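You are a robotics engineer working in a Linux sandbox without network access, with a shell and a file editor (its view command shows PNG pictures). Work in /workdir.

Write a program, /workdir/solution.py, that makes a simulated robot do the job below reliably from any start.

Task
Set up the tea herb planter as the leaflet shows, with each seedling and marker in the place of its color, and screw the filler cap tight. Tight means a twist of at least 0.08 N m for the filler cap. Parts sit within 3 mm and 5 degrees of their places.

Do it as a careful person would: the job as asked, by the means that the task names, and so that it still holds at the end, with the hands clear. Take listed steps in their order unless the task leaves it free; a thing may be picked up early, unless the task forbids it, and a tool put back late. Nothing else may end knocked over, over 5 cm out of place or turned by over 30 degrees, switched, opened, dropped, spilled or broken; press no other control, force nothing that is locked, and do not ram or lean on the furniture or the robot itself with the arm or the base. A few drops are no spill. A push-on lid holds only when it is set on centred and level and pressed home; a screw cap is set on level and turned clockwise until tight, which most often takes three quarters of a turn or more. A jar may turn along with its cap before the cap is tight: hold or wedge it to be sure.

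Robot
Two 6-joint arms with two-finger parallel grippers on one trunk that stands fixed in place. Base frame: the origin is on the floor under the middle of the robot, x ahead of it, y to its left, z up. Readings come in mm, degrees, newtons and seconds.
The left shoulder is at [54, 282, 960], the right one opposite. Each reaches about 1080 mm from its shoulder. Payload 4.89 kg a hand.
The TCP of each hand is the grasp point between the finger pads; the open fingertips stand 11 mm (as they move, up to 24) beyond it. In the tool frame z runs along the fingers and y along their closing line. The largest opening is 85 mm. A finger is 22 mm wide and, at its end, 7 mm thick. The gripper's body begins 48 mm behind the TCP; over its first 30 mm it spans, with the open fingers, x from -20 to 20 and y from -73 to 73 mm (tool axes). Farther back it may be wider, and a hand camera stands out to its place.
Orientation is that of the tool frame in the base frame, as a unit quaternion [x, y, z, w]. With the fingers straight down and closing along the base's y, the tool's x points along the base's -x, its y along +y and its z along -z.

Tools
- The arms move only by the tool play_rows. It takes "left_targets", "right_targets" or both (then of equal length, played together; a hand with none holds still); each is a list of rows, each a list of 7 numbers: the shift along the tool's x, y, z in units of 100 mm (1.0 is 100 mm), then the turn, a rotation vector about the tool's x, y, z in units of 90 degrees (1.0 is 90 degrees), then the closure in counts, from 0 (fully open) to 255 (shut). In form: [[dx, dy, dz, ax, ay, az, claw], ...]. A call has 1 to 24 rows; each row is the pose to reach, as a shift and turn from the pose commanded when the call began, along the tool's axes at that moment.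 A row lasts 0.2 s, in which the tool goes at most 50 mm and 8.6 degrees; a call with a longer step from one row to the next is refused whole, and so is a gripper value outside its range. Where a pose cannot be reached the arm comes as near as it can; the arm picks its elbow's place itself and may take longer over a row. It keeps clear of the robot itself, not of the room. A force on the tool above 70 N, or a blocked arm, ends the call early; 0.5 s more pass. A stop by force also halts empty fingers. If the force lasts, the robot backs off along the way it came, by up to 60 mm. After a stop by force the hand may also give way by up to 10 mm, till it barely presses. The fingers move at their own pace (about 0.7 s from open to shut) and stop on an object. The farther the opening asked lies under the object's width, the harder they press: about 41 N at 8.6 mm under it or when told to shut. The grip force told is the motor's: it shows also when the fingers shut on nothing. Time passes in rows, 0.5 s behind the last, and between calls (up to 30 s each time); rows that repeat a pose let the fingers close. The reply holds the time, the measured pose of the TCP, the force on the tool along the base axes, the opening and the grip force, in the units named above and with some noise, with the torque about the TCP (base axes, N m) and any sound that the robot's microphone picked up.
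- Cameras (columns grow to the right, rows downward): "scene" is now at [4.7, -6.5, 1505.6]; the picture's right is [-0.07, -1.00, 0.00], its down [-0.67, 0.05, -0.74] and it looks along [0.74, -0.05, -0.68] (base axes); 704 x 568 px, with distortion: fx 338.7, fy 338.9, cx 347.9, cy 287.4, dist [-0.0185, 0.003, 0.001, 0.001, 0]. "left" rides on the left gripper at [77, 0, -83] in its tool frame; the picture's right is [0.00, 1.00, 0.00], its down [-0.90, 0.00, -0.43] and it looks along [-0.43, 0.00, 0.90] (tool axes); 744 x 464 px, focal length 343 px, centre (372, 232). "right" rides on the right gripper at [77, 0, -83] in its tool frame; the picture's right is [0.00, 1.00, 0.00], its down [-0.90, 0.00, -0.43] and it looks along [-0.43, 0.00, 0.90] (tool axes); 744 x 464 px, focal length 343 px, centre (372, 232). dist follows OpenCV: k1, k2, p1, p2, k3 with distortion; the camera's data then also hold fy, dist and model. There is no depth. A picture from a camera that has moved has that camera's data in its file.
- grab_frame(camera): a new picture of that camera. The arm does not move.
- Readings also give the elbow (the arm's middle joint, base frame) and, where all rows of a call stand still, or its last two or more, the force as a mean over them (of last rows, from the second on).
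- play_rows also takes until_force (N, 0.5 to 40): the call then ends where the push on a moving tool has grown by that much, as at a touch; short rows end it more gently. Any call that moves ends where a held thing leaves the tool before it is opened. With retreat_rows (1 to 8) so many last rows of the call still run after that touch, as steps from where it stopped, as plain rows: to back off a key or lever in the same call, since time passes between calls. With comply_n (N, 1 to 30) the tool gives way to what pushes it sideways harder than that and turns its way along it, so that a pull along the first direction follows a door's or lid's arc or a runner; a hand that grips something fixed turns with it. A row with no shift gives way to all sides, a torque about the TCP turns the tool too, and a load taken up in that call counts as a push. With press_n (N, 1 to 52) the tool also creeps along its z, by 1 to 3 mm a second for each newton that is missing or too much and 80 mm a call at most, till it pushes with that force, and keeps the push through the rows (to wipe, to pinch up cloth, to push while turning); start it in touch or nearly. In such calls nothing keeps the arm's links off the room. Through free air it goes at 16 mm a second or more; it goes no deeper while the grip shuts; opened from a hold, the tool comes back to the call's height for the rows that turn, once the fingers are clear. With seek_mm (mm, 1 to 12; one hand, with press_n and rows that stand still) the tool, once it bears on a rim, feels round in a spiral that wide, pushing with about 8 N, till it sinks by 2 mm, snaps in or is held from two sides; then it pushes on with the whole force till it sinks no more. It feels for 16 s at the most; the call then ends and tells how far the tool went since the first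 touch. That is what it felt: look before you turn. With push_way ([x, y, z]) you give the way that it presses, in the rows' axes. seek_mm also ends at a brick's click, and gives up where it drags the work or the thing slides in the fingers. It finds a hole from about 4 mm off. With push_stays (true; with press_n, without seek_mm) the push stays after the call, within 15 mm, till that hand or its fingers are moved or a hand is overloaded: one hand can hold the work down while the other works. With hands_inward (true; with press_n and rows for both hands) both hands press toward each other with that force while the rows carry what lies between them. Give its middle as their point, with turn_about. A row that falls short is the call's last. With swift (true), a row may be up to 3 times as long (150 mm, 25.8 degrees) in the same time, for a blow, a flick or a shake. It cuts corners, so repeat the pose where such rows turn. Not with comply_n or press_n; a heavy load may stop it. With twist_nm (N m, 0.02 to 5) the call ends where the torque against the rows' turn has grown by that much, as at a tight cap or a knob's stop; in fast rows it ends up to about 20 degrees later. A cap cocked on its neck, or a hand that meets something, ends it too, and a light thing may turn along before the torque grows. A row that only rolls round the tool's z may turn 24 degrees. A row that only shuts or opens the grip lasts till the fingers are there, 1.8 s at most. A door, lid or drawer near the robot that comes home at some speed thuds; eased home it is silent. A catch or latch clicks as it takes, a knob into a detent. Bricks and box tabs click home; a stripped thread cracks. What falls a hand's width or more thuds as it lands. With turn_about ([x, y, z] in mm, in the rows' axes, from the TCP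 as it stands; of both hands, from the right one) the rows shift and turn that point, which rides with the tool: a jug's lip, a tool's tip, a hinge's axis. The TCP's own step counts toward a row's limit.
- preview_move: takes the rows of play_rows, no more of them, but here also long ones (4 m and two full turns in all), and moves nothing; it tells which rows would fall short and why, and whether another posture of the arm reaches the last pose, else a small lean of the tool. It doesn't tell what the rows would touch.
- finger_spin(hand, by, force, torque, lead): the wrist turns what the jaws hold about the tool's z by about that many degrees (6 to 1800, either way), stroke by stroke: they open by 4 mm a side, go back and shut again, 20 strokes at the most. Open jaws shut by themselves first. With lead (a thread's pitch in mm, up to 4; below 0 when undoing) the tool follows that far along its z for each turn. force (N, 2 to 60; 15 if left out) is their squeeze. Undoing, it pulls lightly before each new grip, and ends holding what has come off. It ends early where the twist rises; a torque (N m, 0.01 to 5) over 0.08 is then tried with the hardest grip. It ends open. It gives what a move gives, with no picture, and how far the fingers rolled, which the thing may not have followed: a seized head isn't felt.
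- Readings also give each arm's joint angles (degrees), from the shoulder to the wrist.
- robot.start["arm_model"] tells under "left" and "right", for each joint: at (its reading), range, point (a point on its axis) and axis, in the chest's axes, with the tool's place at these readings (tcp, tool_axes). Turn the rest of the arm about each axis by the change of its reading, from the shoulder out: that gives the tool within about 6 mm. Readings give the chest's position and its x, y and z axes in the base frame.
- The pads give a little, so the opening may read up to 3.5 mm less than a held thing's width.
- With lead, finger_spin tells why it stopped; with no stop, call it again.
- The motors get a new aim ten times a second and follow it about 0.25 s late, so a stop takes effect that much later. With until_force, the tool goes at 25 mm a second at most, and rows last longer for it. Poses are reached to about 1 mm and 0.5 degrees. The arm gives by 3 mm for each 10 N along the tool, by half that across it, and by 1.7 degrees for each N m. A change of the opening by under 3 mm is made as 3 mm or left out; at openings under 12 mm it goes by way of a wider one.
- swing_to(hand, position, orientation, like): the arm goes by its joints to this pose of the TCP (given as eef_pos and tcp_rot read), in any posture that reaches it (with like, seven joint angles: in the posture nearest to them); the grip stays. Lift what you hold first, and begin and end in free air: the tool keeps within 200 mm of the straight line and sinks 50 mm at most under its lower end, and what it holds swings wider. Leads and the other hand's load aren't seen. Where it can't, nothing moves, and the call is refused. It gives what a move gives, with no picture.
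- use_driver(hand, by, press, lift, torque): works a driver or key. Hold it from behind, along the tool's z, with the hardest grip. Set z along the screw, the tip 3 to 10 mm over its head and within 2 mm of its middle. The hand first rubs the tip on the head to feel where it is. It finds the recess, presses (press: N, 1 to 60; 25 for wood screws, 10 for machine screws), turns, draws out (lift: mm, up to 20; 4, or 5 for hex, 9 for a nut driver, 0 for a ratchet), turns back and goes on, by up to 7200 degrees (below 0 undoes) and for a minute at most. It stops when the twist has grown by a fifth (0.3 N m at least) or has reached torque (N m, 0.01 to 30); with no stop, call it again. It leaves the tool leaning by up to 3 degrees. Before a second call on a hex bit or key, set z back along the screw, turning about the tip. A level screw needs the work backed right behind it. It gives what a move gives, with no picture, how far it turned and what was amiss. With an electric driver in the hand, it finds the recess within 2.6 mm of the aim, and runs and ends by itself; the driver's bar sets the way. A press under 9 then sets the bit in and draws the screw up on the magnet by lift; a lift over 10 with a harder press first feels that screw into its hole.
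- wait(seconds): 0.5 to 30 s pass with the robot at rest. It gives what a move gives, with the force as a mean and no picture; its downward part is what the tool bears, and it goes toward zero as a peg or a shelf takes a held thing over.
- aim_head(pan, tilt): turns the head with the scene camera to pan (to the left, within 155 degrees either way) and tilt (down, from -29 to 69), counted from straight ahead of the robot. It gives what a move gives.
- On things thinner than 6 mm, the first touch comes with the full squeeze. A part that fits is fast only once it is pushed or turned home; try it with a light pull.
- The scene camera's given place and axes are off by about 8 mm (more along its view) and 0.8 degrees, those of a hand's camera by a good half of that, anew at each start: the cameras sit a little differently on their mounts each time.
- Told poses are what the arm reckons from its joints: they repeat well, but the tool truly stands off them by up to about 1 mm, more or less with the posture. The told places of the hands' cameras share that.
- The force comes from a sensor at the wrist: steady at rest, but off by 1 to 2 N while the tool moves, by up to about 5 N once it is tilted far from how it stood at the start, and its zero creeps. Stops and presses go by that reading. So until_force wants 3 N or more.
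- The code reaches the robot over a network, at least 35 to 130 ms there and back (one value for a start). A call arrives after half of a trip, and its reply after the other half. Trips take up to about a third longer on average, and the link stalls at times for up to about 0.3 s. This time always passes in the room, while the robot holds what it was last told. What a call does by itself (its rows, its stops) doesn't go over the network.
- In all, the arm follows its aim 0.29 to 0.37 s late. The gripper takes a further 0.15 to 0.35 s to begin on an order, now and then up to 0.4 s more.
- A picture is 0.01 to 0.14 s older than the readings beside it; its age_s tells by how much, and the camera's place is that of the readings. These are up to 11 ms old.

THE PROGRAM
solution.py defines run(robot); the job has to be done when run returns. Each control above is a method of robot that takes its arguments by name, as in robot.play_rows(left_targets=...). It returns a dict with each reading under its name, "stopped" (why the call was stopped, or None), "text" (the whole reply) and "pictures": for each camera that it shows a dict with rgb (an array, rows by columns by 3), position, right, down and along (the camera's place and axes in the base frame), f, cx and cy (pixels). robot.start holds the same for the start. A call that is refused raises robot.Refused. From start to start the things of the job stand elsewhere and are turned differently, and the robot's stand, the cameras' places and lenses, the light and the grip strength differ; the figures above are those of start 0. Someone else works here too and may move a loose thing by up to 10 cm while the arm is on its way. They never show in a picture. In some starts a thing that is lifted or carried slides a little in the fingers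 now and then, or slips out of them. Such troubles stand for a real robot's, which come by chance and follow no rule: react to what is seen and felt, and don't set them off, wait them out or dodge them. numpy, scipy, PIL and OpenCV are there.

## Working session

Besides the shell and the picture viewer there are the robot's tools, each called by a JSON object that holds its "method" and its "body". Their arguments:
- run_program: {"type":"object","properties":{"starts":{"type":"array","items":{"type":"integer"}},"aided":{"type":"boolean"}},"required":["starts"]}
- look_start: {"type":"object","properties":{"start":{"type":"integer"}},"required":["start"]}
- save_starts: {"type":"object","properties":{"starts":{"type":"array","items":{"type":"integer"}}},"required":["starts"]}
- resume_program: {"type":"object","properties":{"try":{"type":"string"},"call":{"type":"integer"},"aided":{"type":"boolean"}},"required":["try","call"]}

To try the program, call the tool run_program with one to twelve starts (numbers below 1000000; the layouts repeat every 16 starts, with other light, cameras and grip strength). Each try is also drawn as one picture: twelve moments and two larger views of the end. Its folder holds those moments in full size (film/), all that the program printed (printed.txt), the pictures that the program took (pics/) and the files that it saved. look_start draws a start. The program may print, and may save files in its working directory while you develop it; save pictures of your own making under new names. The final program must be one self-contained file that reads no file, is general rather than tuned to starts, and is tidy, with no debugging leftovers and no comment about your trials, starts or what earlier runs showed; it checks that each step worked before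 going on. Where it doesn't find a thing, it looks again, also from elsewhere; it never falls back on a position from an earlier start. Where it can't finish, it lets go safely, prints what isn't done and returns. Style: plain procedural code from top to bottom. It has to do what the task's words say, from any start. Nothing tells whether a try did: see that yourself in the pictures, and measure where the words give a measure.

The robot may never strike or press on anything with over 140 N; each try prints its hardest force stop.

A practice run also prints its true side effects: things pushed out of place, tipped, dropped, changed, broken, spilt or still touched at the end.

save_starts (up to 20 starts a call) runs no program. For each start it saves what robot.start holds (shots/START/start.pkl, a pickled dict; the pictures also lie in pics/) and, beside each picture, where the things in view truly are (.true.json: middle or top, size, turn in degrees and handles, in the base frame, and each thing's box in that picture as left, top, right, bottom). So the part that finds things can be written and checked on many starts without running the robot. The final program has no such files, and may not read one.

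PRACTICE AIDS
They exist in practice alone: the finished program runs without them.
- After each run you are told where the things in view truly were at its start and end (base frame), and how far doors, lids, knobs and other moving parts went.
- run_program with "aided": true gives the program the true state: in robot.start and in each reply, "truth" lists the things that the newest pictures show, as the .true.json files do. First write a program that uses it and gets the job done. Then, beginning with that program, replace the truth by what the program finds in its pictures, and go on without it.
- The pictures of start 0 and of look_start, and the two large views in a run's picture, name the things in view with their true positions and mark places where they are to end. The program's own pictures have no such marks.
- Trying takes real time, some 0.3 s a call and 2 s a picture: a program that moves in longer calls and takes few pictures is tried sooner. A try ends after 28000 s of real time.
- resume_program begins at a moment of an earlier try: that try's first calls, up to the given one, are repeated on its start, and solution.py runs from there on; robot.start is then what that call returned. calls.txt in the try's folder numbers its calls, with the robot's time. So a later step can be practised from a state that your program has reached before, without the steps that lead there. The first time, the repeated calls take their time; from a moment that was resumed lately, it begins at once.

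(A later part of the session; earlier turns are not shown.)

```bash
cd /workdir; ls; ls runs | tail -5; wc -l src/*.py; cat dev/build.sh; cat src/a_geo.py src/b_kinds.py
```

```text
dev
pics
runs
shots
solution.py
src
start0
v
009_start8
010_start0
011_start0
012_start0
013_start0
   53 src/a_geo.py
   75 src/b_kinds.py
  197 src/c_see.py
  158 src/d_move.py
  379 src/e_job.py
   49 src/z_dev.py
  911 total
#!/bin/bash
cd /workdir; cat src/a_geo.py src/b_kinds.py src/c_see.py src/d_move.py src/e_job.py > solution.py
[ "$1" = final ] || cat src/z_dev.py >> solution.py
python3 -c "import ast;ast.parse(open('solution.py').read())" && wc -l solution.py; python3 -m pyflakes solution.py 2>/dev/null
import cv2
import numpy as np
from numpy.linalg import inv, norm
from scipy.optimize import least_squares
from scipy.spatial import ConvexHull
from scipy.spatial.transform import Rotation


# ---------------------------------------------------------------- poses and shapes

def pose(x=0.0, y=0.0, z=0.0, roll=0.0, pitch=0.0, yaw=0.0):
    """A 4 x 4 pose from a shift and a rotation vector in degrees."""
    T = np.eye(4)
    T[:3, :3] = Rotation.from_rotvec([roll, pitch, yaw], degrees=True).as_matrix()
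    T[:3, 3] = x, y, z
    return T


def put(T, points):
    return np.asarray(points, float) @ T[:3, :3].T + T[:3, 3]


def turn_of(T):
    return Rotation.from_matrix(T[:3, :3]).as_rotvec(degrees=True)


def yaw_of(T):
    return np.degrees(np.arctan2(T[1, 0], T[0, 0]))


def wrap(angle):
    return (angle + 180) % 360 - 180


def fingers_down(yaw, lean=0.0):
    """The tool pointing down; with a positive lean the fingers point toward the yaw."""
    return pose(yaw=yaw) @ pose(pitch=180 - lean)


def lathe(*profile, at=(0, 0)):
    """Points on a round body, from its (radius, height) corners."""
    rings = [profile[0]]
    for a, b in zip(profile, profile[1:]):
        rings += list(np.linspace(a, b, int(abs(b[1] - a[1]) // 5) + 2)[1:])
    a = np.linspace(0, 2 * np.pi, 40, endpoint=False)
    return np.vstack([np.c_[at[0] + r * np.cos(a), at[1] + r * np.sin(a), 0 * a + z] for r, z in rings])


def block(xs, ys, zs, step=4.0):
    """Points along the edges of a box, from its ranges."""
    axes = [np.linspace(a, b, int(np.ceil((b - a) / step)) + 1) for a, b in (xs, ys, zs)]
    grid = np.stack(np.meshgrid(*axes), -1).reshape(-1, 3)
    return grid[((grid == grid.min(0)) | (grid == grid.max(0))).sum(1) >= 2]


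# ---------------------------------------------------------------- the kit, in mm

TABLE = 740.0
HERBS = ['green', 'yellow', 'purple', 'red']     # the leaflet's order, from the left
ROWS = [136.7, 67.8, -1.0, -69.9]                # their places along the deck
NECK = (24.0, -138.0)
GAUGE_HOLE = (-37.0, -138.0)

# Ranges of brightness, red over green and blue over green, as logarithms, once the table's colour is evened out.
TABLE_RGB = np.array([105.0, 124.0, 143.0])
COLOURS = {
    'white': [(0.35, 2), (-0.04, 0.08), (-0.12, 0.02)],
    'orange': [(-1.0, 0.3), (0.42, 0.7), (-0.42, -0.18)],
    'wood': [(-0.6, 0.4), (0.12, 0.26), (-0.42, -0.22)],
    'black': [(-3, -0.55), (-0.07, 0.03), (-0.02, 0.08)],
    'slate': [(-1.6, -0.35), (-0.07, 0.05), (-0.05, 0.08)],
    'grey': [(-0.3, 0.2), (-0.06, -0.02), (0.03, 0.07)],
    'clear': [(0.08, 0.5), (-0.12, -0.05), (0.01, 0.07)],
    'blue': [(-1.0, 0.3), (-0.7, -0.28), (0.32, 0.65)],
    'green': [(-0.8, 0.3), (-0.85, -0.42), (-0.5, -0.25)],
    'yellow': [(-0.7, 0.5), (0.0, 0.26), (-1.3, -0.56)],
    'purple': [(-0.7, 0.4), (0.12, 0.32), (0.3, 0.68)],
    'red': [(-0.9, 0.2), (0.68, 1.15), (-0.06, 0.18)],
    'soil': [(-1.8, -0.75), (0.08, 0.24), (-0.18, -0.05)],
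}

DECK_RIM = np.array([p for p in block((-65, 65), (-180, 180), (0, 0))
                     if (abs(p[0]) < 58 or abs(p[1]) < 173) and (p[0] < 60 or abs(p[1]) > 45)])

# A shape is a list of convex pieces: (points, colour, whether it is a hole).
SHAPES = {
    'deck': [(DECK_RIM, 'white', False), (lathe((7.6, 0), at=GAUGE_HOLE)[::2], 'white', True)]
            + [(lathe((20.8, 0), at=(8, y)), 'white', True) for y in ROWS]
            + [(block((-47, -41), (y - 6.6, y + 6.6), (0, 0), 1.5), 'white', True) for y in ROWS],
    'trough': [(np.array([p for p in block((-65, 65), (-180, 180), (2, 71)) if abs(p[0]) < 58 or abs(p[1]) < 173]),
                'orange', False)],
    'rack': [(block((-115, 115), (-85, 85), (0, 23)), 'wood', False)],
    'pot': [(lathe((27, 40), (27, 42.5)), 'black', False),
            (lathe((15.5, 0), (19.7, 40), (20.5, 53)), 'black', False)],
    'dome': [(lathe((24.5, 0), (24.5, 38), (17.8, 47)), 'clear', False)],
    'cap': [(lathe((22.6, 0), (22.6, 27)), 'blue', False)],
    'strainer': [(lathe((16.5, 28), (16.5, 30)), 'grey', False),
                 (lathe((11.7, 0), (13, 28)), 'slate', False)],
    'gauge': [(lathe((11, 61.5), (11, 65)), 'slate', False),
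              (lathe((7, 0), (7, 61.5)), 'slate', False)],
}
for herb in HERBS:
    SHAPES[herb + ' seedling'] = [(lathe((15.5, 48), (15.5, 58.5)), herb, False),
                                  (lathe((12, 0), (13, 48)), 'soil', False)]
    SHAPES[herb + ' marker'] = [(block((-2.5, 2.5), (-21, 21), (22, 44), 2.0), herb, False),
                                (block((-2.5, 2.5), (-6, 6), (4, 22), 2.0), herb, False)]

# What the hand has to keep clear of, beyond those outlines.
BODIES = {kind: [np.vstack([points for points, _, _ in pieces])] for kind, pieces in SHAPES.items()}
BODIES['deck'] += [block((47.5, 59.5), (-35, 35), (0, 20)), lathe((18.7, 0), (18.7, 12), at=NECK)]
BODIES['gauge'] = [lathe((11, 0), (11, 65), (7, 66), (7, 105))]
for herb in HERBS:
    BODIES[herb + ' seedling'] = [lathe((12, 0), (15.5, 48), (15.5, 78))]

# How each thing is taken: where the fingertips go, in its own frame; the opening asked on the way to it, for holding
# it and for letting go; the opening that it leaves; and by how much the hand may lean.
LEANS = (0, 10, 20, 30, -20, -30, -45, -55)
GRIPS = {
    'deck': {'at': (53.5, 0, 5), 'open': 26, 'hold': 0, 'release': 26, 'width': 12, 'leans': (0,)},
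    'trough': {'at': (-63, 150, 56), 'open': 30, 'hold': 0, 'release': 24, 'width': 4, 'leans': (0, 10, 20, 30, 40)},
    'strainer': {'at': (0, 0, 22), 'open': 50, 'hold': 30, 'release': 43, 'width': 33, 'leans': LEANS},
    'cap': {'at': (0, 0, 11), 'open': 62, 'hold': 42, 'release': 56, 'width': 45, 'leans': LEANS},
    'pot': {'at': (0, 0, 44), 'open': 58, 'hold': 36, 'release': 50, 'width': 39, 'leans': LEANS},
    'seedling': {'at': (0, 0, 50.5), 'open': 48, 'hold': 24, 'release': 40, 'width': 26, 'leans': LEANS},
    'dome': {'at': (0, 0, 20), 'open': 66, 'hold': 44.5, 'release': 57, 'width': 48.5, 'leans': LEANS},
    'marker': {'at': (0, 0, 33), 'open': 24, 'hold': 0, 'release': 14, 'width': 5, 'leans': LEANS},
    'gauge': {'at': (0, 0, 70), 'open': 32, 'hold': 10, 'release': 24, 'width': 14, 'leans': LEANS},
}
```

```bash
cd /workdir; cat src/c_see.py
```

```text
# ---------------------------------------------------------------- seeing

CAMERA = pose(77, 0, -83, pitch=-25.54) @ pose(yaw=90)      # a hand's camera in its tool frame
MOUNT = {'left': np.eye(4), 'right': np.eye(4)}             # how each camera really sits on its mount
GAIN = {'left': np.ones(3), 'right': np.ones(3)}


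def tip_depth(width):
    """How far the fingertips stand beyond the TCP."""
    return np.interp(width, [25, 38.5, 52.4, 65, 85], [24.2, 23, 21, 18, 11])


def finger_boxes(width):
    """The fingers and their linkages as ranges in the tool frame."""
    tip, w = tip_depth(width), width / 2
    left = [((-11, 11), (w, w + 7), (tip - 6, tip)),
            ((-11, 11), (w, w + 14), (tip - 40, tip - 6)),
            ((-14, 14), (w - 4, w + 25), (tip - 56, tip - 40)),
            ((-16, 16), (w - 4, min(w + 45, 75)), (-62, tip - 56))]
    return left + [(xs, (-ys[1], -ys[0]), zs) for xs, ys, zs in left]


def project(view, points, eye=None):
    p = put(inv(view['eye'] if eye is None else eye), points)
    return view['f'] * p[..., :2] / np.maximum(p[..., 2:], 5) + view['centre']


def sample(image, uv):
    """Values of an image between its pixels; zero outside of it."""
    uv = np.clip(uv, -9, 2000).astype(np.float32)
    return cv2.remap(image, uv[..., 0], uv[..., 1], cv2.INTER_LINEAR)


def behind(view, bodies, margin=4):
    """The view without the parts of the picture that these convex bodies cover."""
    free = view['free'].copy()
    for points in bodies:
        hull = cv2.convexHull(np.clip(project(view, points), -3000, 3000).astype(np.int32))
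        cv2.fillConvexPoly(free, hull, 0)
        cv2.polylines(free, [hull], True, 0, 2 * margin)
    return dict(view, free=free)


def make_view(picture, hand, tcp, width):
    """A hand camera's picture with its pose, its evened colours and the part that the fingers leave free."""
    rgb = picture['rgb'].astype(np.float32)
    r, g, b = cv2.split(rgb)
    table = (b > 1.15 * r) & (b < 2 * r) & (g > r) & (b > g) & (b > 50)
    if table.sum() > 8000:
        GAIN[hand] = TABLE_RGB / np.median(rgb[table], axis=0)
    rgb = (rgb * GAIN[hand]).astype(np.float32)
    r, g, b = cv2.split(np.log(cv2.GaussianBlur(rgb, (0, 0), 0.8) + 8))
    tool = pose(*tcp)
    axes = np.array([picture['right'], picture['down'], picture['along']]).T
    tool[:3, :3] = Rotation.from_matrix(axes @ CAMERA[:3, :3].T).as_matrix()
    view = {'tool': tool, 'eye': tool @ CAMERA @ MOUNT[hand], 'f': picture['f'], 'rgb': rgb, 'likes': {},
            'centre': np.array([picture['cx'], picture['cy']]) - 0.5, 'free': np.ones(r.shape, np.float32),
            'tones': [(r + g + b) / 3 - np.log(TABLE_RGB + 8).mean(), r - g, b - g]}
    return behind(view, [put(tool, block(*box, step=99)) for box in finger_boxes(width)])


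def likeness(view, colour):
    """How much each pixel looks like a colour, from 0 to 1."""
    if colour not in view['likes']:
        off = sum((np.maximum(np.maximum(low - tone, tone - high), 0) / soft) ** 2
                  for tone, (low, high), soft in zip(view['tones'], COLOURS[colour], (0.12, 0.03, 0.03)))
        view['likes'][colour] = np.exp(-off).astype(np.float32)
    return view['likes'][colour]


def outline(view, kind, T, floor=-np.inf):
    """The edges that a thing at pose T shows: per piece its points, their pixels, outward normals and colour."""
    pieces = []
    for points, colour, hole in SHAPES[kind]:
        points = points[put(T, points)[:, 2] > floor]
        if len(points) > 8:
            uv = project(view, put(T, points))
            distance = norm(put(T, points.mean(0)) - view['eye'][:3, 3])
            pieces.append((points, uv, ConvexHull(uv, qhull_options='QJ').equations, colour, hole, distance))
    edges = []
    for points, uv, sides, colour, hole, distance in pieces:
        gap = uv @ sides[:, :2].T + sides[:, 2]
        shown = gap.max(1) > -0.2
        normal = np.exp(4 * (gap - gap.max(1, keepdims=True))) @ sides[:, :2]
        normal *= (-1 if hole else 1) / (norm(normal, axis=1, keepdims=True) + 1e-9)
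        if np.ptp(points[:, 2]) == 0:       # of a flat face, only the edges that hide their own side wall
            shown &= ((project(view, put(T, points - [0, 0, 10])) - uv) * normal).sum(1) < 0
        for _, other_uv, other, other_colour, other_hole, other_distance in pieces:
            if other_uv is not uv and not hole and not other_hole and (other_colour == colour or other_distance < distance):
                shown &= (uv @ other[:, :2].T + other[:, 2]).max(1) > 0.5
        if shown.any():
            edges.append((points[shown], uv[shown], normal[shown], colour))
    return edges


def match(view, kind, T, reach, floor=-np.inf):
    """Seeks each edge point within reach pixels: points, found pixels, normals, and how many were sought."""
    steps = np.arange(-reach - 3, reach + 3.1, 0.5)
    found, sought = [(np.zeros((0, 3)), np.zeros((0, 2)), np.zeros((0, 2)))], 0
    for points, uv, normal, colour in outline(view, kind, T, floor):
        line = uv[:, None] + steps[:, None] * normal[:, None]
        rgb, like, free = (sample(image, line) for image in (view['rgb'], likeness(view, colour), view['free']))
        slope = norm(rgb[:, 8:-4] - rgb[:, 4:-8], axis=2)
        drop = np.maximum(like[:, :-12], like[:, 2:-10]) - np.minimum(like[:, 12:], like[:, 10:-2])
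        score = slope * np.clip(drop, 0, 0.6) * (free[:, :-12] > 0.99) * (free[:, 12:] > 0.99)
        best = (score * np.exp(-(steps[6:-6] / (reach + 2)) ** 2)).argmax(1)[:, None]
        near = abs(np.arange(slope.shape[1]) - best) <= 4
        weight = np.maximum(slope - 0.6 * (slope * near).max(1, keepdims=True), 0) * near + 1e-9
        shift = weight @ steps[6:-6] / weight.sum(1)
        seen = free[:, len(steps) // 2 - 6:len(steps) // 2 + 7].min(1) > 0.99
        good = seen & (score.max(1) > 3)
        found.append((points[good], (uv + shift[:, None] * normal)[good], normal[good]))
        sought += seen.sum()
    return [np.vstack(column) for column in zip(*found)] + [sought]


def misses(view, matched, T, eye=None):
    points, uv, normal, _ = matched
    return ((project(view, put(T, points), eye) - uv) * normal).sum(1)


def fit(views, kind, T, slack, frame=None, reach=10, floor=-np.inf):
    """Lays a thing's outline on the pictures. Its pose may change along and about the axes of frame (its own if
    none is given) by about slack. Returns the pose and the share of the outline that lies on edges."""
    frame = T if frame is None else frame
    rest = inv(frame) @ T
    slack = np.array(slack, float)
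    free = slack > 0

    def moved(q):
        change = np.zeros(6)
        change[free] = q[:-1] * slack[free]
        return frame @ pose(*change) @ rest

    def errors(q):
        return np.concatenate([misses(v, m, moved(q)) + 0.2 * q[-1] for v, m in zip(views, matched)] + [q])

    q = np.zeros(free.sum() + 1)        # the last one lets blur swell the outline
    for span in (reach, reach, reach // 2 + 1, 4, 3):
        matched = [match(view, kind, moved(q), span, floor) for view in views]
        q = least_squares(errors, q, loss='soft_l1', f_scale=0.15 * span, max_nfev=12).x
    on_edge = (abs(errors(q)[:-len(q)]) < 1.5).sum()
    return moved(q), on_edge / max(sum(m[3] for m in matched), 16)


def search(views, kind, rest, xs, ys, yaws=(0,), step=2.5, floor=-np.inf):
    """Likely poses of a thing within the ranges xs and ys, best first. It stands or lies as in the pose rest. Level by
    level, the pictures are laid on a plan of the table and compared with the thing's cross-section."""
    pad = int(max(norm(put(rest, points)[:, :2], axis=1).max() for points, _, _ in SHAPES[kind]) / step) + 8
    x, y = np.meshgrid(*(np.arange(a - pad * step, b + pad * step, step) for a, b in (xs, ys)))
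    top = max(put(rest, points)[:, 2].max() for points, _, _ in SHAPES[kind])
    bottom = max(floor, min(put(rest, points)[:, 2].min() for points, _, _ in SHAPES[kind]))
    colour = SHAPES[kind][0][1]
    total, count = np.zeros((len(yaws),) + x.shape, np.float32), 0
    for z in np.linspace(top - 1, bottom + 1, 4) if top > bottom + 2 else [top]:
        slices = [(p[abs(put(rest, p)[:, 2] - z) < 4], hole) for p, c, hole in SHAPES[kind] if c == colour]
        slices = [(p, hole) for p, hole in slices if len(p)]
        if not slices:
            continue
        like, seen = 0, 0
        for view in views:
            uv = project(view, np.dstack([x, y, 0 * x + z]))
            like = like + sample(likeness(view, colour) * view['free'], uv)
            seen = seen + sample(view['free'], uv)
        plan = ((like + 0.03) / (seen + 0.1)).astype(np.float32)
        for k, yaw in enumerate(yaws):
            mask = np.zeros((2 * pad + 1,) * 2, np.float32)
            for points, hole in slices:
                corners = np.round(put(pose(yaw=yaw) @ rest, points)[:, :2] / step + pad).astype(np.int32)
                cv2.fillConvexPoly(mask, cv2.convexHull(corners), 0 if hole else 1)
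            rim = cv2.dilate(mask, np.ones((9, 9))) - mask
            total[k] += cv2.filter2D(plan, -1, mask / mask.sum() - 0.6 * rim / rim.sum())
        count += 1
    score = (total.max(0) / count)[pad:-pad, pad:-pad]
    peaks = np.argwhere((score > 0.2) & (score == cv2.dilate(score, np.ones((9, 9)))))
    peaks = sorted(peaks, key=lambda ij: -score[tuple(ij)])
    return [pose(x[i, j], y[i, j], yaw=yaws[total[:, i, j].argmax()]) @ rest for i, j in np.reshape(peaks, (-1, 2))[:12] + pad]


def calibrate(hand, views, deck):
    """Finds how the camera sits on its mount from pictures of the deck; returns the deck's pose and the mean miss."""
    matched = []
    for view in views:
        T = deck
        for reach in (20, 8):
            T, _ = fit([view], 'deck', T, [8, 8, 8, 1, 1, 1], view['eye'], reach)
        matched.append(match(view, 'deck', T, 3))

    def errors(q):
        rows = [misses(v, m, deck @ pose(*q[6:12]), v['eye'] @ pose(*q[:6])) + q[12] for v, m in zip(views, matched)]
        return np.concatenate(rows + [q / [8, 8, 8, 1, 1, 1, 50, 50, 0.1, 0.1, 0.1, 20, 1]])

    result = least_squares(errors, np.zeros(13), loss='soft_l1', f_scale=0.4)
    MOUNT[hand] = MOUNT[hand] @ pose(*result.x[:6])
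    return deck @ pose(*result.x[6:12]), np.median(abs(result.fun))
```

```bash
cd /workdir; cat src/d_move.py
```

```text
# ---------------------------------------------------------------- moving

READINGS = {}
OPENING = {'left': 85.0, 'right': 85.0}
CLEAR = TABLE + 148          # above everything on the table
SIDE = {'left': 1, 'right': -1}
HAND_BOXES = [((-20, 20), (-40, 40), (-62, -48)), ((-20, 20), (-75, 75), (-95, -62)), ((-40, 40), (-40, 40), (-250, -95)),
              ((64, 100), (-14, 14), (-117, -81)), ((-56, -28), (-15, 15), (-122, -81))]


class Trouble(Exception):
    """A step that did not work."""


def tool_pose(hand):
    T = pose(*READINGS[hand + '_eef_pos'])
    T[:3, :3] = Rotation.from_quat(READINGS[hand + '_tcp_rot']).as_matrix()
    return T


def arm_state(hand, tool):
    """The arm's heading, its stretch from shoulder to wrist and its wrist's roll at a pose of the tool."""
    wrist = put(tool, [0, 0, -242]) - [60, 420 * SIDE[hand], 960]
    heading = np.arctan2(wrist[1], wrist[0]) + SIDE[hand] * np.arcsin(134 / norm(wrist[:2]))
    across = np.array([-np.sin(heading), np.cos(heading), 0])
    link = np.cross(tool[:3, 2], across)
    link /= norm(link)
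    roll = np.arctan2(link @ tool[:3, 1], -link @ tool[:3, 0])
    return np.degrees(heading), norm(wrist - 100 * link + 134 * SIDE[hand] * across), np.degrees(roll)


def reachable(hand, tool):
    _, stretch, roll = arm_state(hand, tool)
    return stretch < 803 and abs(roll) < 166


def drawn_in(hand, tool):
    """The pose, brought toward the shoulder as far as needed to be in easy reach."""
    while arm_state(hand, tool)[1] > 790:
        tool = pose(*0.01 * ([60, 420 * SIDE[hand]] - tool[:2, 3])) @ tool
    return tool


def yaw_and_lean(hand, tool):
    """As for fingers_down, with the yaw counted the way that the wrist can turn."""
    heading = arm_state(hand, tool)[0]
    yaw = heading + wrap(np.degrees(np.arctan2(-tool[0, 1], tool[1, 1])) - heading)
    ahead, _, up = put(pose(yaw=-yaw), tool[:3, 2])
    return np.array([yaw, np.degrees(np.arctan2(ahead, -up))])


def at_height(T, z):
    return pose(z=z - T[2, 3]) @ T


def play(robot, hand, path, **options):
    start = inv(tool_pose(hand))
    claw = int(round(255 * (1 - OPENING[hand] / 85)))
    rows = [[*((start @ T)[:3, 3] / 100).tolist(), *(turn_of(start @ T) / 90).tolist(), claw] for T in path]
    READINGS.update(robot.play_rows(**{hand + '_targets': rows}, **options))
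    return READINGS['stopped']


def move(robot, hand, *stops, step=40.0, **options):
    """Goes straight from stop to stop. Returns True if a touch that was asked for ended the move early."""
    path = [tool_pose(hand)]
    for stop in stops:
        start = path[-1]
        shift, turn = stop[:3, 3] - start[:3, 3], turn_of(inv(start) @ stop)
        count = int(max(norm(shift) / step, norm(turn) / 7.5)) + 1
        path += [pose(*shift * k / count) @ start @ pose(0, 0, 0, *turn * k / count) for k in range(1, count + 1)]
    path = path[1:] + path[-1:]
    for first in range(0, len(path), 22):
        rows = path[first:first + 22]
        stopped = play(robot, hand, rows, **options)
        if stopped and options:
            return True
        miss = norm(tool_pose(hand)[:3, 3] - rows[-1][:3, 3])
        if miss > 15:
            raise Trouble(f'the {hand} hand did not get where it was sent: {stopped or "out of reach"}')
    if miss > 2.5 and not options:
        play(robot, hand, path[-2:])
    return False


def settle(robot, hand, tool):
    """Goes to a pose and takes out what error is left."""
    for _ in range(3):
        move(robot, hand, tool, step=20)
        error = inv(tool) @ tool_pose(hand)
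        if norm(error[:3, 3]) < 0.35 and norm(turn_of(error)) < 0.25:
            return


def travel(robot, hand, tool, hang=30.0):
    """Goes to a pose by way of the free air. What the hand holds hangs that far under its TCP."""
    now = tool_pose(hand)
    height = CLEAR + hang
    if now[2, 3] < height - 3:
        move(robot, hand, at_height(now, height), step=25)
        now = tool_pose(hand)
    goal = at_height(tool, max(tool[2, 3], height))
    start, end = (np.r_[T[:3, 3], yaw_and_lean(hand, T)] for T in (now, goal))
    stops = []
    for k in np.linspace(0, 1, int(norm(end - start) / 120 + abs(end[3] - start[3]) / 40) + 2)[1:-1]:
        x, y, z, yaw, lean = start + k * (end - start)
        stops.append(drawn_in(hand, pose(x, y, z) @ fingers_down(yaw, lean)))
    move(robot, hand, *stops, goal)
    if goal[2, 3] > tool[2, 3]:
        move(robot, hand, tool, step=25)


def set_fingers(robot, hand, width):
    """Opens or shuts the fingers; returns the opening that they came to."""
    if width != OPENING[hand]:
        OPENING[hand] = width
        for _ in range(3):
            if not play(robot, hand, [tool_pose(hand)] * 2):
                break
    return READINGS[hand + '_grip_width']


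def look(robot, hand):
    picture = robot.grab_frame(camera=hand)['pictures'][hand]
    return make_view(picture, hand, READINGS[hand + '_eef_pos'], READINGS[hand + '_grip_width'])


def park(robot, hand):
    travel(robot, hand, pose(640, 420 * SIDE[hand], 1000) @ fingers_down(0))


def room(tool, width, points):
    """How near the hand comes to any of these points."""
    boxes = np.array(finger_boxes(width) + HAND_BOXES)
    p = put(inv(tool), points)[:, None]
    return norm(np.maximum(np.maximum(boxes[..., 0] - p, p - boxes[..., 1]), 0), axis=2).min()


def bodies_of(things):
    return [put(T, points) for kind, T in things for points in BODIES[kind]]


def best_pose(hand, tools, width, bodies, hang):
    """Of these poses of the tool, the one in reach that has the most room, with its cost."""
    bodies = [b for b in bodies if norm(b - tools[0][:3, 3], axis=1).min() < 160]
    best = (np.inf, None)
    for tool in tools:
        if reachable(hand, tool) and reachable(hand, at_height(tool, CLEAR + hang)):
            cost = abs(yaw_and_lean(hand, tool)[0]) / 30
            for points in bodies:
                if cost < best[0]:
                    gap = room(tool, width, points)
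                    cost += max(0, 12 - gap) ** 2 + 500 * (gap < 1.5)
            if cost < best[0]:
                best = (cost, tool)
    return best
```

```bash
cd /workdir; cat src/e_job.py; cat src/z_dev.py; cat dev/env.py dev/sh.py
```

```text
# ---------------------------------------------------------------- finding things

FIXED = {}          # the poses of the deck, the trough and the rack, as last seen
PLACED = []         # (kind, pose on the deck) of the parts that are in their places
BIG = ['deck', 'trough', 'rack']
ON_TABLE = ['pot', 'dome', 'cap', 'strainer']
IN_RACK = [herb + part for part in (' seedling', ' marker') for herb in HERBS] + ['gauge']
RACK_TOP = TABLE + 23
LOOKOUTS = {        # x, y, z, yaw and lean of the tool
    'left': [(740, 220, 1040, 0, 0), (860, 280, 1000, 0, 14), (800, 420, 1030, 0, 5), (900, 160, 1000, 0, 25)],
    'right': [(790, -350, 1030, 0, 0), (860, -410, 1000, 0, 5), (740, -220, 1040, 0, 0), (900, -280, 1000, 0, 25)],
}


def look_from(robot, hand, x, y, z, yaw, lean):
    if tool_pose(hand)[2, 3] < CLEAR:
        move(robot, hand, at_height(tool_pose(hand), CLEAR + 30), step=25)
    OPENING[hand] = 85
    travel(robot, hand, drawn_in(hand, pose(x, y, z) @ fingers_down(yaw, lean)))
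    return look(robot, hand)


def on_planter():
    return [(kind, FIXED['deck'] @ seat) for kind, seat in PLACED]


def find(views, kind, near=None):
    """The poses of all things of a kind that stand in view; with near, those round that pose, nearest first."""
    xs, ys = ((640, 1220), (-640, 560)) if near is None else near[:2, 3:] + [-120, 120]
    rest, yaws, step, floor, slack = pose(z=TABLE), (0,), 2.5, -np.inf, [5, 5, 0, 0, 0, 0]
    if kind in BIG:
        rest, yaws, step, slack = pose(z=TABLE + 16 * (kind == 'deck')), range(-60, 61, 4), 4, [20, 20, 0, 0, 0, 5]
    elif kind in IN_RACK:
        rest, floor = pose(z=TABLE + 5, yaw=yaw_of(FIXED['rack'])), RACK_TOP
    guesses = search(views, kind, rest, xs, ys, yaws, step, floor)
    if kind in BIG:
        fits = [fit(views, kind, guess, slack, reach=12) for guess in guesses[:3]]
        fits = sorted(fits, key=lambda f: -f[1])[:1]
        if near is not None:
            same = fit(views, kind, at_height(near, rest[2, 3]), slack, reach=6)
            fits = [same] if same[1] > max([0.5] + [share - 0.1 for _, share in fits]) else fits
    else:
        fits = [fit(views, kind, guess, slack, reach=8, floor=floor) for guess in guesses]
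    found = []
    for T, share in fits:
        if share > 0.55 and all(norm(T[:3, 3] - other[:3, 3]) > 15 for other in found):
            found.append(T)
    return found if near is None else sorted(found, key=lambda T: norm(T[:2, 3] - near[:2, 3]))


def loose_things(views, hand, near=None):
    """The parts in view that are still to be placed by this hand."""
    if hand == 'right':
        FIXED['rack'] = (find(views, 'rack', FIXED['rack']) + [FIXED['rack']])[0]
    views = [behind(view, bodies_of(on_planter())) for view in views]
    placed = [kind for kind, _ in PLACED]
    return [(kind, T) for kind in (ON_TABLE if hand == 'left' else IN_RACK)
            if placed.count(kind) < (4 if kind in ('pot', 'dome') else 1) for T in find(views, kind, near)]


def survey(robot, hand, wanted):
    """Looks over the hand's side of the table, from more places as long as the wanted kind isn't seen."""
    views = []
    for spot in LOOKOUTS[hand]:
        views.append(look_from(robot, hand, *spot))
        if len(views) > 1:
            things = loose_things(views[-2:], hand)
            if any(kind == wanted for kind, _ in things):
                return things
    raise Trouble(f'the {wanted} is nowhere to be seen')


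def study_deck(robot, hand):
    """Looks at the lying deck from several sides, which tells how the hand's camera sits."""
    side = SIDE[hand]
    for y, z in ((180, 1040), (60, 1060), (260, 1060)):
        views = [look_from(robot, hand, 740, side * y - 60, z, 0, 0)]
        decks = find(views, 'deck') or search(views, 'deck', pose(z=TABLE + 16), (640, 1000), (-300, 200), range(-60, 61, 4), 4)
        if decks:
            for x, y, z, yaw, lean in ((0, 190, 140, 0, 0), (30, 90, 140, 80, 0), (10, 10, 140, 20, -15),
                                       (0, -70, 150, 0, 20), (30, 50, 145, -110, 0)):
                views.append(look_from(robot, hand, *put(decks[0], [x, side * y, z + 25]), side * yaw, lean))
            FIXED['deck'], miss = calibrate(hand, views, decks[0])
            if miss < 0.5:
                return
    raise Trouble(f'the {hand} hand does not see the deck well')


def find_big(robot, hand, kind):
    for spot in ([] if kind == 'rack' else [(830, 150 * SIDE[hand], 1000, 0, 14)]) + LOOKOUTS[hand]:
        found = find([look_from(robot, hand, *spot)], kind)
        if found:
            FIXED[kind] = found[0]
            return
    raise Trouble(f'the {kind} is nowhere to be seen')


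def locate_deck(view, hidden=()):
    """Measures the seated deck anew, as the planter slides easily. Returns whether it was seen well."""
    view = behind(view, bodies_of(on_planter() + list(hidden)), 6)
    T, share = fit([view], 'deck', at_height(pose(*FIXED['deck'][:3, 3], yaw=yaw_of(FIXED['deck'])), TABLE + 80),
                   [8, 8, 0.5, 0.05, 0.05, 2], reach=12)
    if share > 0.6:
        FIXED['deck'], FIXED['trough'] = T, T @ pose(z=-80)
    return share > 0.6


# ---------------------------------------------------------------- taking and setting down

def grip_of(kind):
    return GRIPS[kind.split()[-1]]


def grip_pose(kind, yaw, lean):
    """The tool's pose in the frame of the thing that it holds."""
    grip = grip_of(kind)
    rise = 8 * np.cos(np.radians(lean)) + 11 * abs(np.sin(np.radians(lean)))
    return pose(*grip['at']) @ pose(z=rise) @ fingers_down(yaw, lean) @ pose(z=8 - tip_depth(grip['width']))


def turns_of(kind):
    """The turns about its own axis that make no difference to a thing."""
    return [pose(yaw=a) for a in (range(-180, 180, 15) if grip_of(kind)['width'] > 12 else [0])]


def plan_grasp(hand, kind, T, things, seat):
    """The grip that has the most room both where the thing is and where it goes."""
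    grip, turns = grip_of(kind), turns_of(kind)
    here = bodies_of([(k, U) for k, U in things + list(FIXED.items()) + on_planter()
                      if k != kind or norm(U[:2, 3] - T[:2, 3]) > 20])
    there = bodies_of([('deck', FIXED['deck'])] + on_planter())
    best = (np.inf, None)
    for yaw in {'deck': [90], 'trough': [-90], 'marker': [90, -90]}.get(kind.split()[-1], [0]):
        for lean in grip['leans']:
            G = grip_pose(kind, yaw, lean)
            hang = max(G[2, 3], 30) if seat is not None else 30
            cost, tool = best_pose(hand, [T @ turn @ G for turn in turns], grip['open'], here, hang)
            cost += abs(lean) / 2 + max(0, lean - 20)
            if seat is not None and cost < best[0]:
                cost += best_pose(hand, [FIXED['deck'] @ seat @ turn @ G for turn in turns], grip['release'], there, hang)[0]
            if cost < best[0]:
                best = (cost, tool)
    return best


def take(robot, hand, kind, T, things, seat=None):
    """Grips a thing last seen at T, following it if it has been moved. Returns its pose in the tool's frame, or
    None if it is not in the hand."""
    grip = grip_of(kind)
    floor = RACK_TOP if kind in IN_RACK else -np.inf
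    set_fingers(robot, hand, grip['open'])
    for _ in range(4):
        cost, tool = plan_grasp(hand, kind, T, things, seat)
        if tool is None:
            raise Trouble(f'the {kind} is out of reach')
        above = tool[2, 3] + 55
        if norm(tool_pose(hand)[:3, 3] - at_height(tool, above)[:3, 3]) > 8:
            travel(robot, hand, at_height(tool, above))
        view = look(robot, hand)
        seen = find([view], kind, T)
        if not seen:
            return None
        others = [(k, U) for k, U in loose_things([view], hand, T)
                  if all(norm(U[:2, 3] - V[:2, 3]) > 8 for _, V in things + [(kind, seen[0])])]
        things = things + others
        shift, T, before = norm(seen[0][:2, 3] - T[:2, 3]), seen[0], T
        if shift < 6 and not others:
            tool = T @ inv(before) @ tool
            break
    else:
        return None
    settle(robot, hand, at_height(tool, above))
    if move(robot, hand, tool, step=5, until_force=4):
        move(robot, hand, at_height(tool, above), step=20)
        return None
    width = set_fingers(robot, hand, grip['hold'])
    if width < max(grip['width'] - 2.5, grip['hold'] + 0.5) or width > grip['width'] + 3:
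        set_fingers(robot, hand, grip['open'])
        move(robot, hand, at_height(tool, above), step=20)
        return None
    held = inv(tool_pose(hand)) @ T
    return pose(y=-put(held, grip['at'])[1]) @ held


def still_held(hand, kind):
    grip = grip_of(kind)
    return READINGS[hand + '_grip_width'] > max(grip['width'] - 2.5, grip['hold'] + 0.5)


def set_down(robot, hand, kind, held, seat, depth, short=0.0):
    """Lowers the held part into its seat on the deck, which it enters that deep, and lets go that short of it."""
    grip = grip_of(kind)
    hang = max(inv(held)[2, 3], 30)
    there = bodies_of([('deck', FIXED['deck'])] + on_planter())
    _, tool = best_pose(hand, [FIXED['deck'] @ seat @ turn @ inv(held) for turn in turns_of(kind)], grip['release'], there, hang)
    if tool is None:
        raise Trouble(f'the place of the {kind} is out of reach')
    on_deck = inv(FIXED['deck']) @ tool
    travel(robot, hand, pose(z=depth + 25) @ tool, hang)
    view = look(robot, hand)
    if not still_held(hand, kind):
        return False
    if not locate_deck(view, [(kind, view['tool'] @ held)]):
        raise Trouble('the deck is not where it was')
    for dx, dy in ((0, 0), (1.2, 0), (-1.2, 0), (0, 1.2), (0, -1.2), (2.4, 0), (-2.4, 0)):
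        tool = FIXED['deck'] @ on_deck @ pose(dx, dy)
        settle(robot, hand, pose(z=depth + 4) @ tool)
        move(robot, hand, pose(z=short) @ tool, step=2, until_force=4)
        if tool_pose(hand)[2, 3] - tool[2, 3] < short + 3:
            break
    else:
        raise Trouble(f'the {kind} does not go into its place')
    set_fingers(robot, hand, grip['release'])
    move(robot, hand, pose(z=70) @ tool_pose(hand), step=12)
    view = look(robot, hand)
    return True


def place(robot, hand, kind, seat, depth, short=0.0):
    """Brings one part of a kind to its seat."""
    for _ in range(4):
        things = survey(robot, hand, kind)
        T = min((T for k, T in things if k == kind), key=lambda T: T[0, 3])
        held = take(robot, hand, kind, T, things, seat)
        if held is not None and set_down(robot, hand, kind, held, seat, depth, short):
            PLACED.append((kind, seat))
            return
    raise Trouble(f'the {kind} could not be placed')


# ---------------------------------------------------------------- the steps

def slide_path(start, end, things):
    """Poses of the trough on its way between the other things."""
    points = np.vstack(bodies_of(things))[:, :2]
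    path = []
    for k in np.linspace(0, 1, 11)[1:]:
        x, y = start[:2, 3] + k * (end[:2, 3] - start[:2, 3])
        yaw = yaw_of(start) + min(1, 1.5 * k) * (yaw_of(end) - yaw_of(start))
        choices = []
        for dy in range(-40, 41, 4):
            for turn in (0, -3, 3, -6, 6):
                T = pose(x, y + dy, TABLE, yaw=yaw + turn)
                gap = (abs((points - T[:2, 3]) @ T[:2, :2]) - [65, 180]).max(1).min()
                jump = norm((put(T, [-63, 150, 0]) - put((path or [start])[-1], [-63, 150, 0]))[1:])
                choices.append((max(0, 14 - gap) ** 2 + abs(dy) / 10 + abs(turn) / 2 + jump / 8, len(choices), T))
        path.append(min(choices)[2])
    return path


def make_room_for_handle(robot):
    """Draws the deck forward by its handle's ends if the trough stands too near for a grip on its faces."""
    deck = FIXED['deck']
    if room(deck @ grip_pose('deck', 90, 0), GRIPS['deck']['open'], put(FIXED['trough'], BODIES['trough'][0])) > 4:
        return
    tool = deck @ pose(51, 0, 6 + tip_depth(70)) @ fingers_down(0)
    set_fingers(robot, 'right', 85)
    travel(robot, 'right', pose(z=50) @ tool)
    if not move(robot, 'right', tool, step=5, until_force=4):
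        set_fingers(robot, 'right', 66)
        move(robot, 'right', pose(-28) @ tool, step=5)
        set_fingers(robot, 'right', 85)
        FIXED['deck'] = pose(-28) @ deck


def put_deck_on(robot, things):
    """The trough stands too far off for the work to come: one hand lifts the deck, the other draws the trough
    into its place, and the deck goes on it there."""
    for _ in range(3):
        make_room_for_handle(robot)
        deck_held = take(robot, 'right', 'deck', FIXED['deck'], things)
        if deck_held is not None:
            break
        find_big(robot, 'right', 'deck')
    else:
        raise Trouble('the deck could not be taken')
    lying = tool_pose('right') @ deck_held
    lying = pose(*lying[:2, 3], TABLE, yaw=yaw_of(lying))
    path = slide_path(FIXED['trough'], lying, things + [('rack', FIXED['rack'])])
    aside = path[-1] @ pose(0, -65, 80 + 36)
    move(robot, 'right', at_height(tool_pose('right'), (aside @ inv(deck_held))[2, 3]), step=12)
    move(robot, 'right', aside @ inv(deck_held), step=15)
    FIXED['deck'] = aside

    for _ in range(3):
        wall_held = take(robot, 'left', 'trough', FIXED['trough'], things)
        if wall_held is not None:
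            break
        find_big(robot, 'left', 'trough')
    else:
        raise Trouble('the trough could not be taken')
    start = tool_pose('left') @ wall_held
    path = slide_path(start, lying, things + [('rack', FIXED['rack'])])
    move(robot, 'left', *[at_height(T, start[2, 3]) @ inv(wall_held) for T in path], step=12)
    trough = tool_pose('left') @ wall_held
    set_fingers(robot, 'left', GRIPS['trough']['release'])

    travel(robot, 'left', trough @ pose(31, 168, 240) @ fingers_down(0, -10))
    move(robot, 'right', trough @ pose(45, -65, 80 + 36) @ inv(deck_held), step=15)
    view = look(robot, 'left')
    trough, share = fit([behind(view, [put(tool_pose('right') @ deck_held, block((-68, 68), (-183, 183), (-16, 0)))])],
                        'trough', trough, [5, 5, 0.5, 0, 0, 2])
    if share < 0.5:
        raise Trouble('the trough is not where it was drawn')
    goal = trough @ pose(z=80 + 14)
    settle(robot, 'right', goal @ inv(deck_held))
    deck, share = fit([look(robot, 'left')], 'deck', goal, [5, 5, 5, 2, 1, 2])
    tool = goal @ inv(deck) @ tool_pose('right')
    for dx, dy in ((0, 0), (1.5, 0), (-1.5, 0), (0, 1.5), (0, -1.5)):
        settle(robot, 'right', pose(dx, dy) @ tool)
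        move(robot, 'right', pose(dx, dy, -15) @ tool, step=1.5, until_force=5)
        if tool[2, 3] - tool_pose('right')[2, 3] > 11:
            break
    else:
        raise Trouble('the deck does not go onto the trough')
    set_fingers(robot, 'right', GRIPS['deck']['release'])
    FIXED['deck'] = trough @ pose(z=80)
    park(robot, 'right')
    if not locate_deck(look(robot, 'left')):
        raise Trouble('the deck does not sit on the trough')


def screw_cap_tight(robot):
    """The left hand holds the planter down while the right one turns the cap."""
    set_fingers(robot, 'left', 0)
    press = FIXED['deck'] @ pose(-18, 102, tip_depth(0)) @ fingers_down(-90)
    travel(robot, 'left', pose(z=4) @ press)
    play(robot, 'left', [tool_pose('left')] * 8, press_n=15, push_stays=True)
    set_fingers(robot, 'right', 58)
    grip = pose(*NECK, 21 + tip_depth(45)) @ fingers_down(0)
    travel(robot, 'right', FIXED['deck'] @ pose(z=70) @ grip)
    locate_deck(look(robot, 'right'))
    settle(robot, 'right', FIXED['deck'] @ pose(z=25) @ grip)
    move(robot, 'right', FIXED['deck'] @ grip, step=4, until_force=4)
    for _ in range(3):
        READINGS.update(robot.finger_spin(hand='right', by=900, force=20, torque=0.16, lead=3))
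        if 'torque asked' in (READINGS['stopped'] or ''):
            break
    else:
        raise Trouble('the cap does not get tight')
    PLACED[-1] = ('cap', pose(*NECK, 4.5))
    move(robot, 'right', pose(z=70) @ tool_pose('right'), step=15)
    look(robot, 'right')
    park(robot, 'right')


def run(robot):
    READINGS.update(robot.start)
    try:
        park(robot, 'left')
        study_deck(robot, 'right')
        find_big(robot, 'right', 'trough')
        find_big(robot, 'right', 'rack')
        park(robot, 'right')
        deck = FIXED['deck']
        study_deck(robot, 'left')
        things = survey(robot, 'left', 'pot')
        park(robot, 'left')
        put_deck_on(robot, things)
        place(robot, 'left', 'strainer', pose(*NECK, -16), 28, 7)
        place(robot, 'left', 'cap', pose(*NECK, 11.5), 2, -1)
        screw_cap_tight(robot)
        for y in ROWS[::-1]:
            place(robot, 'left', 'pot', pose(8, y, -40), 40)
        park(robot, 'left')
        for herb, y in zip(HERBS, ROWS):
            place(robot, 'right', herb + ' seedling', pose(8, y, -36), 49, 0.5)
        park(robot, 'right')
        for y in ROWS[::-1]:
            place(robot, 'left', 'dome', pose(8, y, 2.5), 40)
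        park(robot, 'left')
        for herb, y in zip(HERBS, ROWS):
            place(robot, 'right', herb + ' marker', pose(-44, y, -22), 22)
        place(robot, 'right', 'gauge', pose(*GAUGE_HOLE, -61.5), 61.5)
        park(robot, 'right')
    except (Trouble, robot.Refused) as trouble:
        print('Not done:', trouble)


# ================= development hooks =================
import sys, pickle, time, traceback
np.set_printoptions(precision=1, suppress=True, linewidth=160)
DEV = dict(log=[], truth=[], lines=[])
def dev(*a):
    DEV['lines'].append(f"{READINGS.get('clock', 0):6.1f} " + ' '.join(str(x) for x in a))
def P6(T): return np.r_[T[:3, 3], turn_of(T)]
def short(x):
    if isinstance(x, np.ndarray) and x.shape == (4, 4): return str(P6(x))
    if isinstance(x, (float, np.floating)): return f'{x:.2f}'
    if isinstance(x, (tuple, list)): return '(' + ' '.join(short(y) for y in x[:9]) + ')'
    return str(x)[:60]
def look(robot, hand):
    r = robot.grab_frame(camera=hand); picture = r['pictures'][hand]
    f = sys._getframe(1); names = []
    while f and f.f_code.co_name != 'run':
        names.append(f.f_code.co_name + (':' + f.f_locals['kind'] if isinstance(f.f_locals.get('kind'), str) else '')); f = f.f_back
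    held = sys._getframe(1).f_locals.get('held')
    DEV['log'].append(dict(n=len(DEV['log']), tag=[n for n in names if not n.startswith(('look_from', 'wrapped'))][0], hand=hand, pic={k: v for k, v in picture.items() if k != 'rgb'},
        read={k: v for k, v in READINGS.items() if k.startswith(hand) or k == 'clock'}, truth=r.get('truth'), mount=MOUNT[hand], held=held, fixed=dict(FIXED), placed=list(PLACED)))
    dev('look', DEV['log'][-1]['n'], hand, DEV['log'][-1]['tag'], 'w', READINGS[hand + '_grip_width'], 'gf', READINGS[hand + '_grip_force'])
    return make_view(picture, hand, READINGS[hand + '_eef_pos'], READINGS[hand + '_grip_width'])
def trace(name, show):
    fn = globals()[name]
    def wrapped(*a, **k):
        r = fn(*a, **k)
        s = show(a, k, r)
        if s: dev(name, s)
        return r
    globals()[name] = wrapped
trace('play', lambda a, k, r: (r or k) and f"{a[1]} {list(k)} z {READINGS[a[1] + '_eef_pos'][2]} of {a[2][-1][2, 3]:.1f} F {READINGS[a[1] + '_contact_force']} {(r or '')[:60]}")
trace('set_fingers', lambda a, k, r: f"{a[1]} {a[2]} -> {r} gf {READINGS[a[1] + '_grip_force']}")
trace('calibrate', lambda a, k, r: f"{a[0]} {short(r)} {short(MOUNT[a[0]])}")
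trace('plan_grasp', lambda a, k, r: f"{a[1]} at {short(a[2])} cost {r[0]:.0f} {None if r[1] is None else yaw_and_lean(a[0], r[1])}")
trace('locate_deck', lambda a, k, r: f"{r} {short(FIXED['deck'])}")
trace('take', lambda a, k, r: f"{a[2]} {short(r)}")
trace('survey', lambda a, k, r: ' '.join(f"{k[:3]}{k.split()[-1][0]}{T[0,3]:.0f},{T[1,3]:.0f}" for k, T in r))
trace('fit', lambda a, k, r: sys._getframe(2).f_code.co_name not in ('find', 'calibrate') and f"{a[1]} share {r[1]:.2f} moved {short(inv(a[2]) @ r[0])}")
real_run = run
def run(robot):
    t0 = time.process_time()
    try:
        real_run(robot)
    except Exception:
        print(traceback.format_exc()[-900:])
    pickle.dump(DEV['log'], open('log.pkl', 'wb')); open('trace.txt', 'w').write('\n'.join(DEV['lines']) + '\n')
    print('placed', len(PLACED), 'cpu', round(time.process_time() - t0))
import sys,pickle,time,warnings,os,glob
for f in ('a_geo','b_kinds','c_see','d_move','e_job'): exec(open(f'/workdir/src/{f}.py').read())
np.set_printoptions(precision=1,suppress=True,linewidth=180)
def rundir(r): return sorted(glob.glob(f'/workdir/runs/{r}*'))[0] if not os.path.isdir(str(r)) else r
def getlog(run):
    run=rundir(run); L=pickle.load(open(run+'/log.pkl','rb'))
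    fs=[f for f in sorted(glob.glob(run+'/pics/*.png'),key=lambda f:int(os.path.basename(f).split('_')[0])) if not os.path.basename(f).startswith('000')][-len(L):]
    for l,f in zip(L,fs): l['file']=f
    return L
def V(l):
    h=l['hand']; MOUNT[h]=l['mount']; rgb=cv2.imread(l['file'])[:,:,::-1].copy(); FIXED.update(l['fixed']); PLACED[:]=l['placed']
    v=make_view(dict(l['pic'],rgb=rgb),h,l['read'][h+'_eef_pos'],l['read'][h+'_grip_width']); v['raw']=rgb; v['tag']=f"{l['n']} {l['tag']}"; return v
def P6(T): return np.r_[T[:3,3],turn_of(T)]
def draw(view,items=(),s=2,crop=None,floor=-np.inf,mask=False,reach=3):
    im=view['raw'].copy()
    if mask:
        e=cv2.morphologyEx(view['free'],cv2.MORPH_GRADIENT,np.ones((2,2)))>0; im[e]=(0,255,255)
    im=cv2.resize(im,None,fx=s,fy=s,interpolation=cv2.INTER_CUBIC if s>1 else cv2.INTER_AREA)
    for kind,T in items:
        for u,v in (match(view,kind,T,reach,floor)[1]+.5)*s-.5: cv2.circle(im,(int(u*16),int(v*16)),20,(0,255,0),-1,cv2.LINE_AA,4)
        for _,uv,n,_ in outline(view,kind,T,floor):
            for u,v in (uv+.5)*s-.5:
                if abs(u)<1e4 and abs(v)<1e4: cv2.circle(im,(int(u*16),int(v*16)),14,(255,0,0),-1,cv2.LINE_AA,4)
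    if crop is not None:
        if np.isscalar(crop):
            c=project(view,put(items[0][1],SHAPES[items[0][0]][0][0].mean(0)[None]))[0]
            im=cv2.getRectSubPix(im,(int(crop*s),int(crop*s)),(float(c[0]*s),float(c[1]*s)))
        else: im=im[int(crop[1]*s):int(crop[1]*s)+int((crop[3]-crop[1])*s),int(crop[0]*s):int(crop[0]*s)+int((crop[2]-crop[0])*s)].copy()
    cv2.putText(im,view.get('tag',''),(4,14),0,0.5,(255,255,0),1)
    return im
def sheet(ims,cols):
    ims=list(ims)
    while len(ims)%cols: ims.append(np.zeros_like(ims[0]))
    cv2.imwrite('/workdir/v/a.png',np.vstack([np.hstack(ims[i:i+cols]) for i in range(0,len(ims),cols)])[:,:,::-1])
# sh.py run cols scale [crop=..] n n a-b
exec(open('/workdir/dev/env.py').read())
L=getlog(sys.argv[1]); ims=[]; crop=None
for a in sys.argv[4:]:
    if a.startswith('crop='): crop=list(map(int,a[5:].split(','))); continue
    if a[0].isdigit(): ns=range(int(a.split('-')[0]),int(a.split('-')[-1])+1)
    else: ns=[l['n'] for l in L if a in l['tag']]
    for n in ns:
        if n<len(L): ims.append(draw(V(L[n]),(),float(sys.argv[3]),crop))
sheet(ims,int(sys.argv[2]))
```

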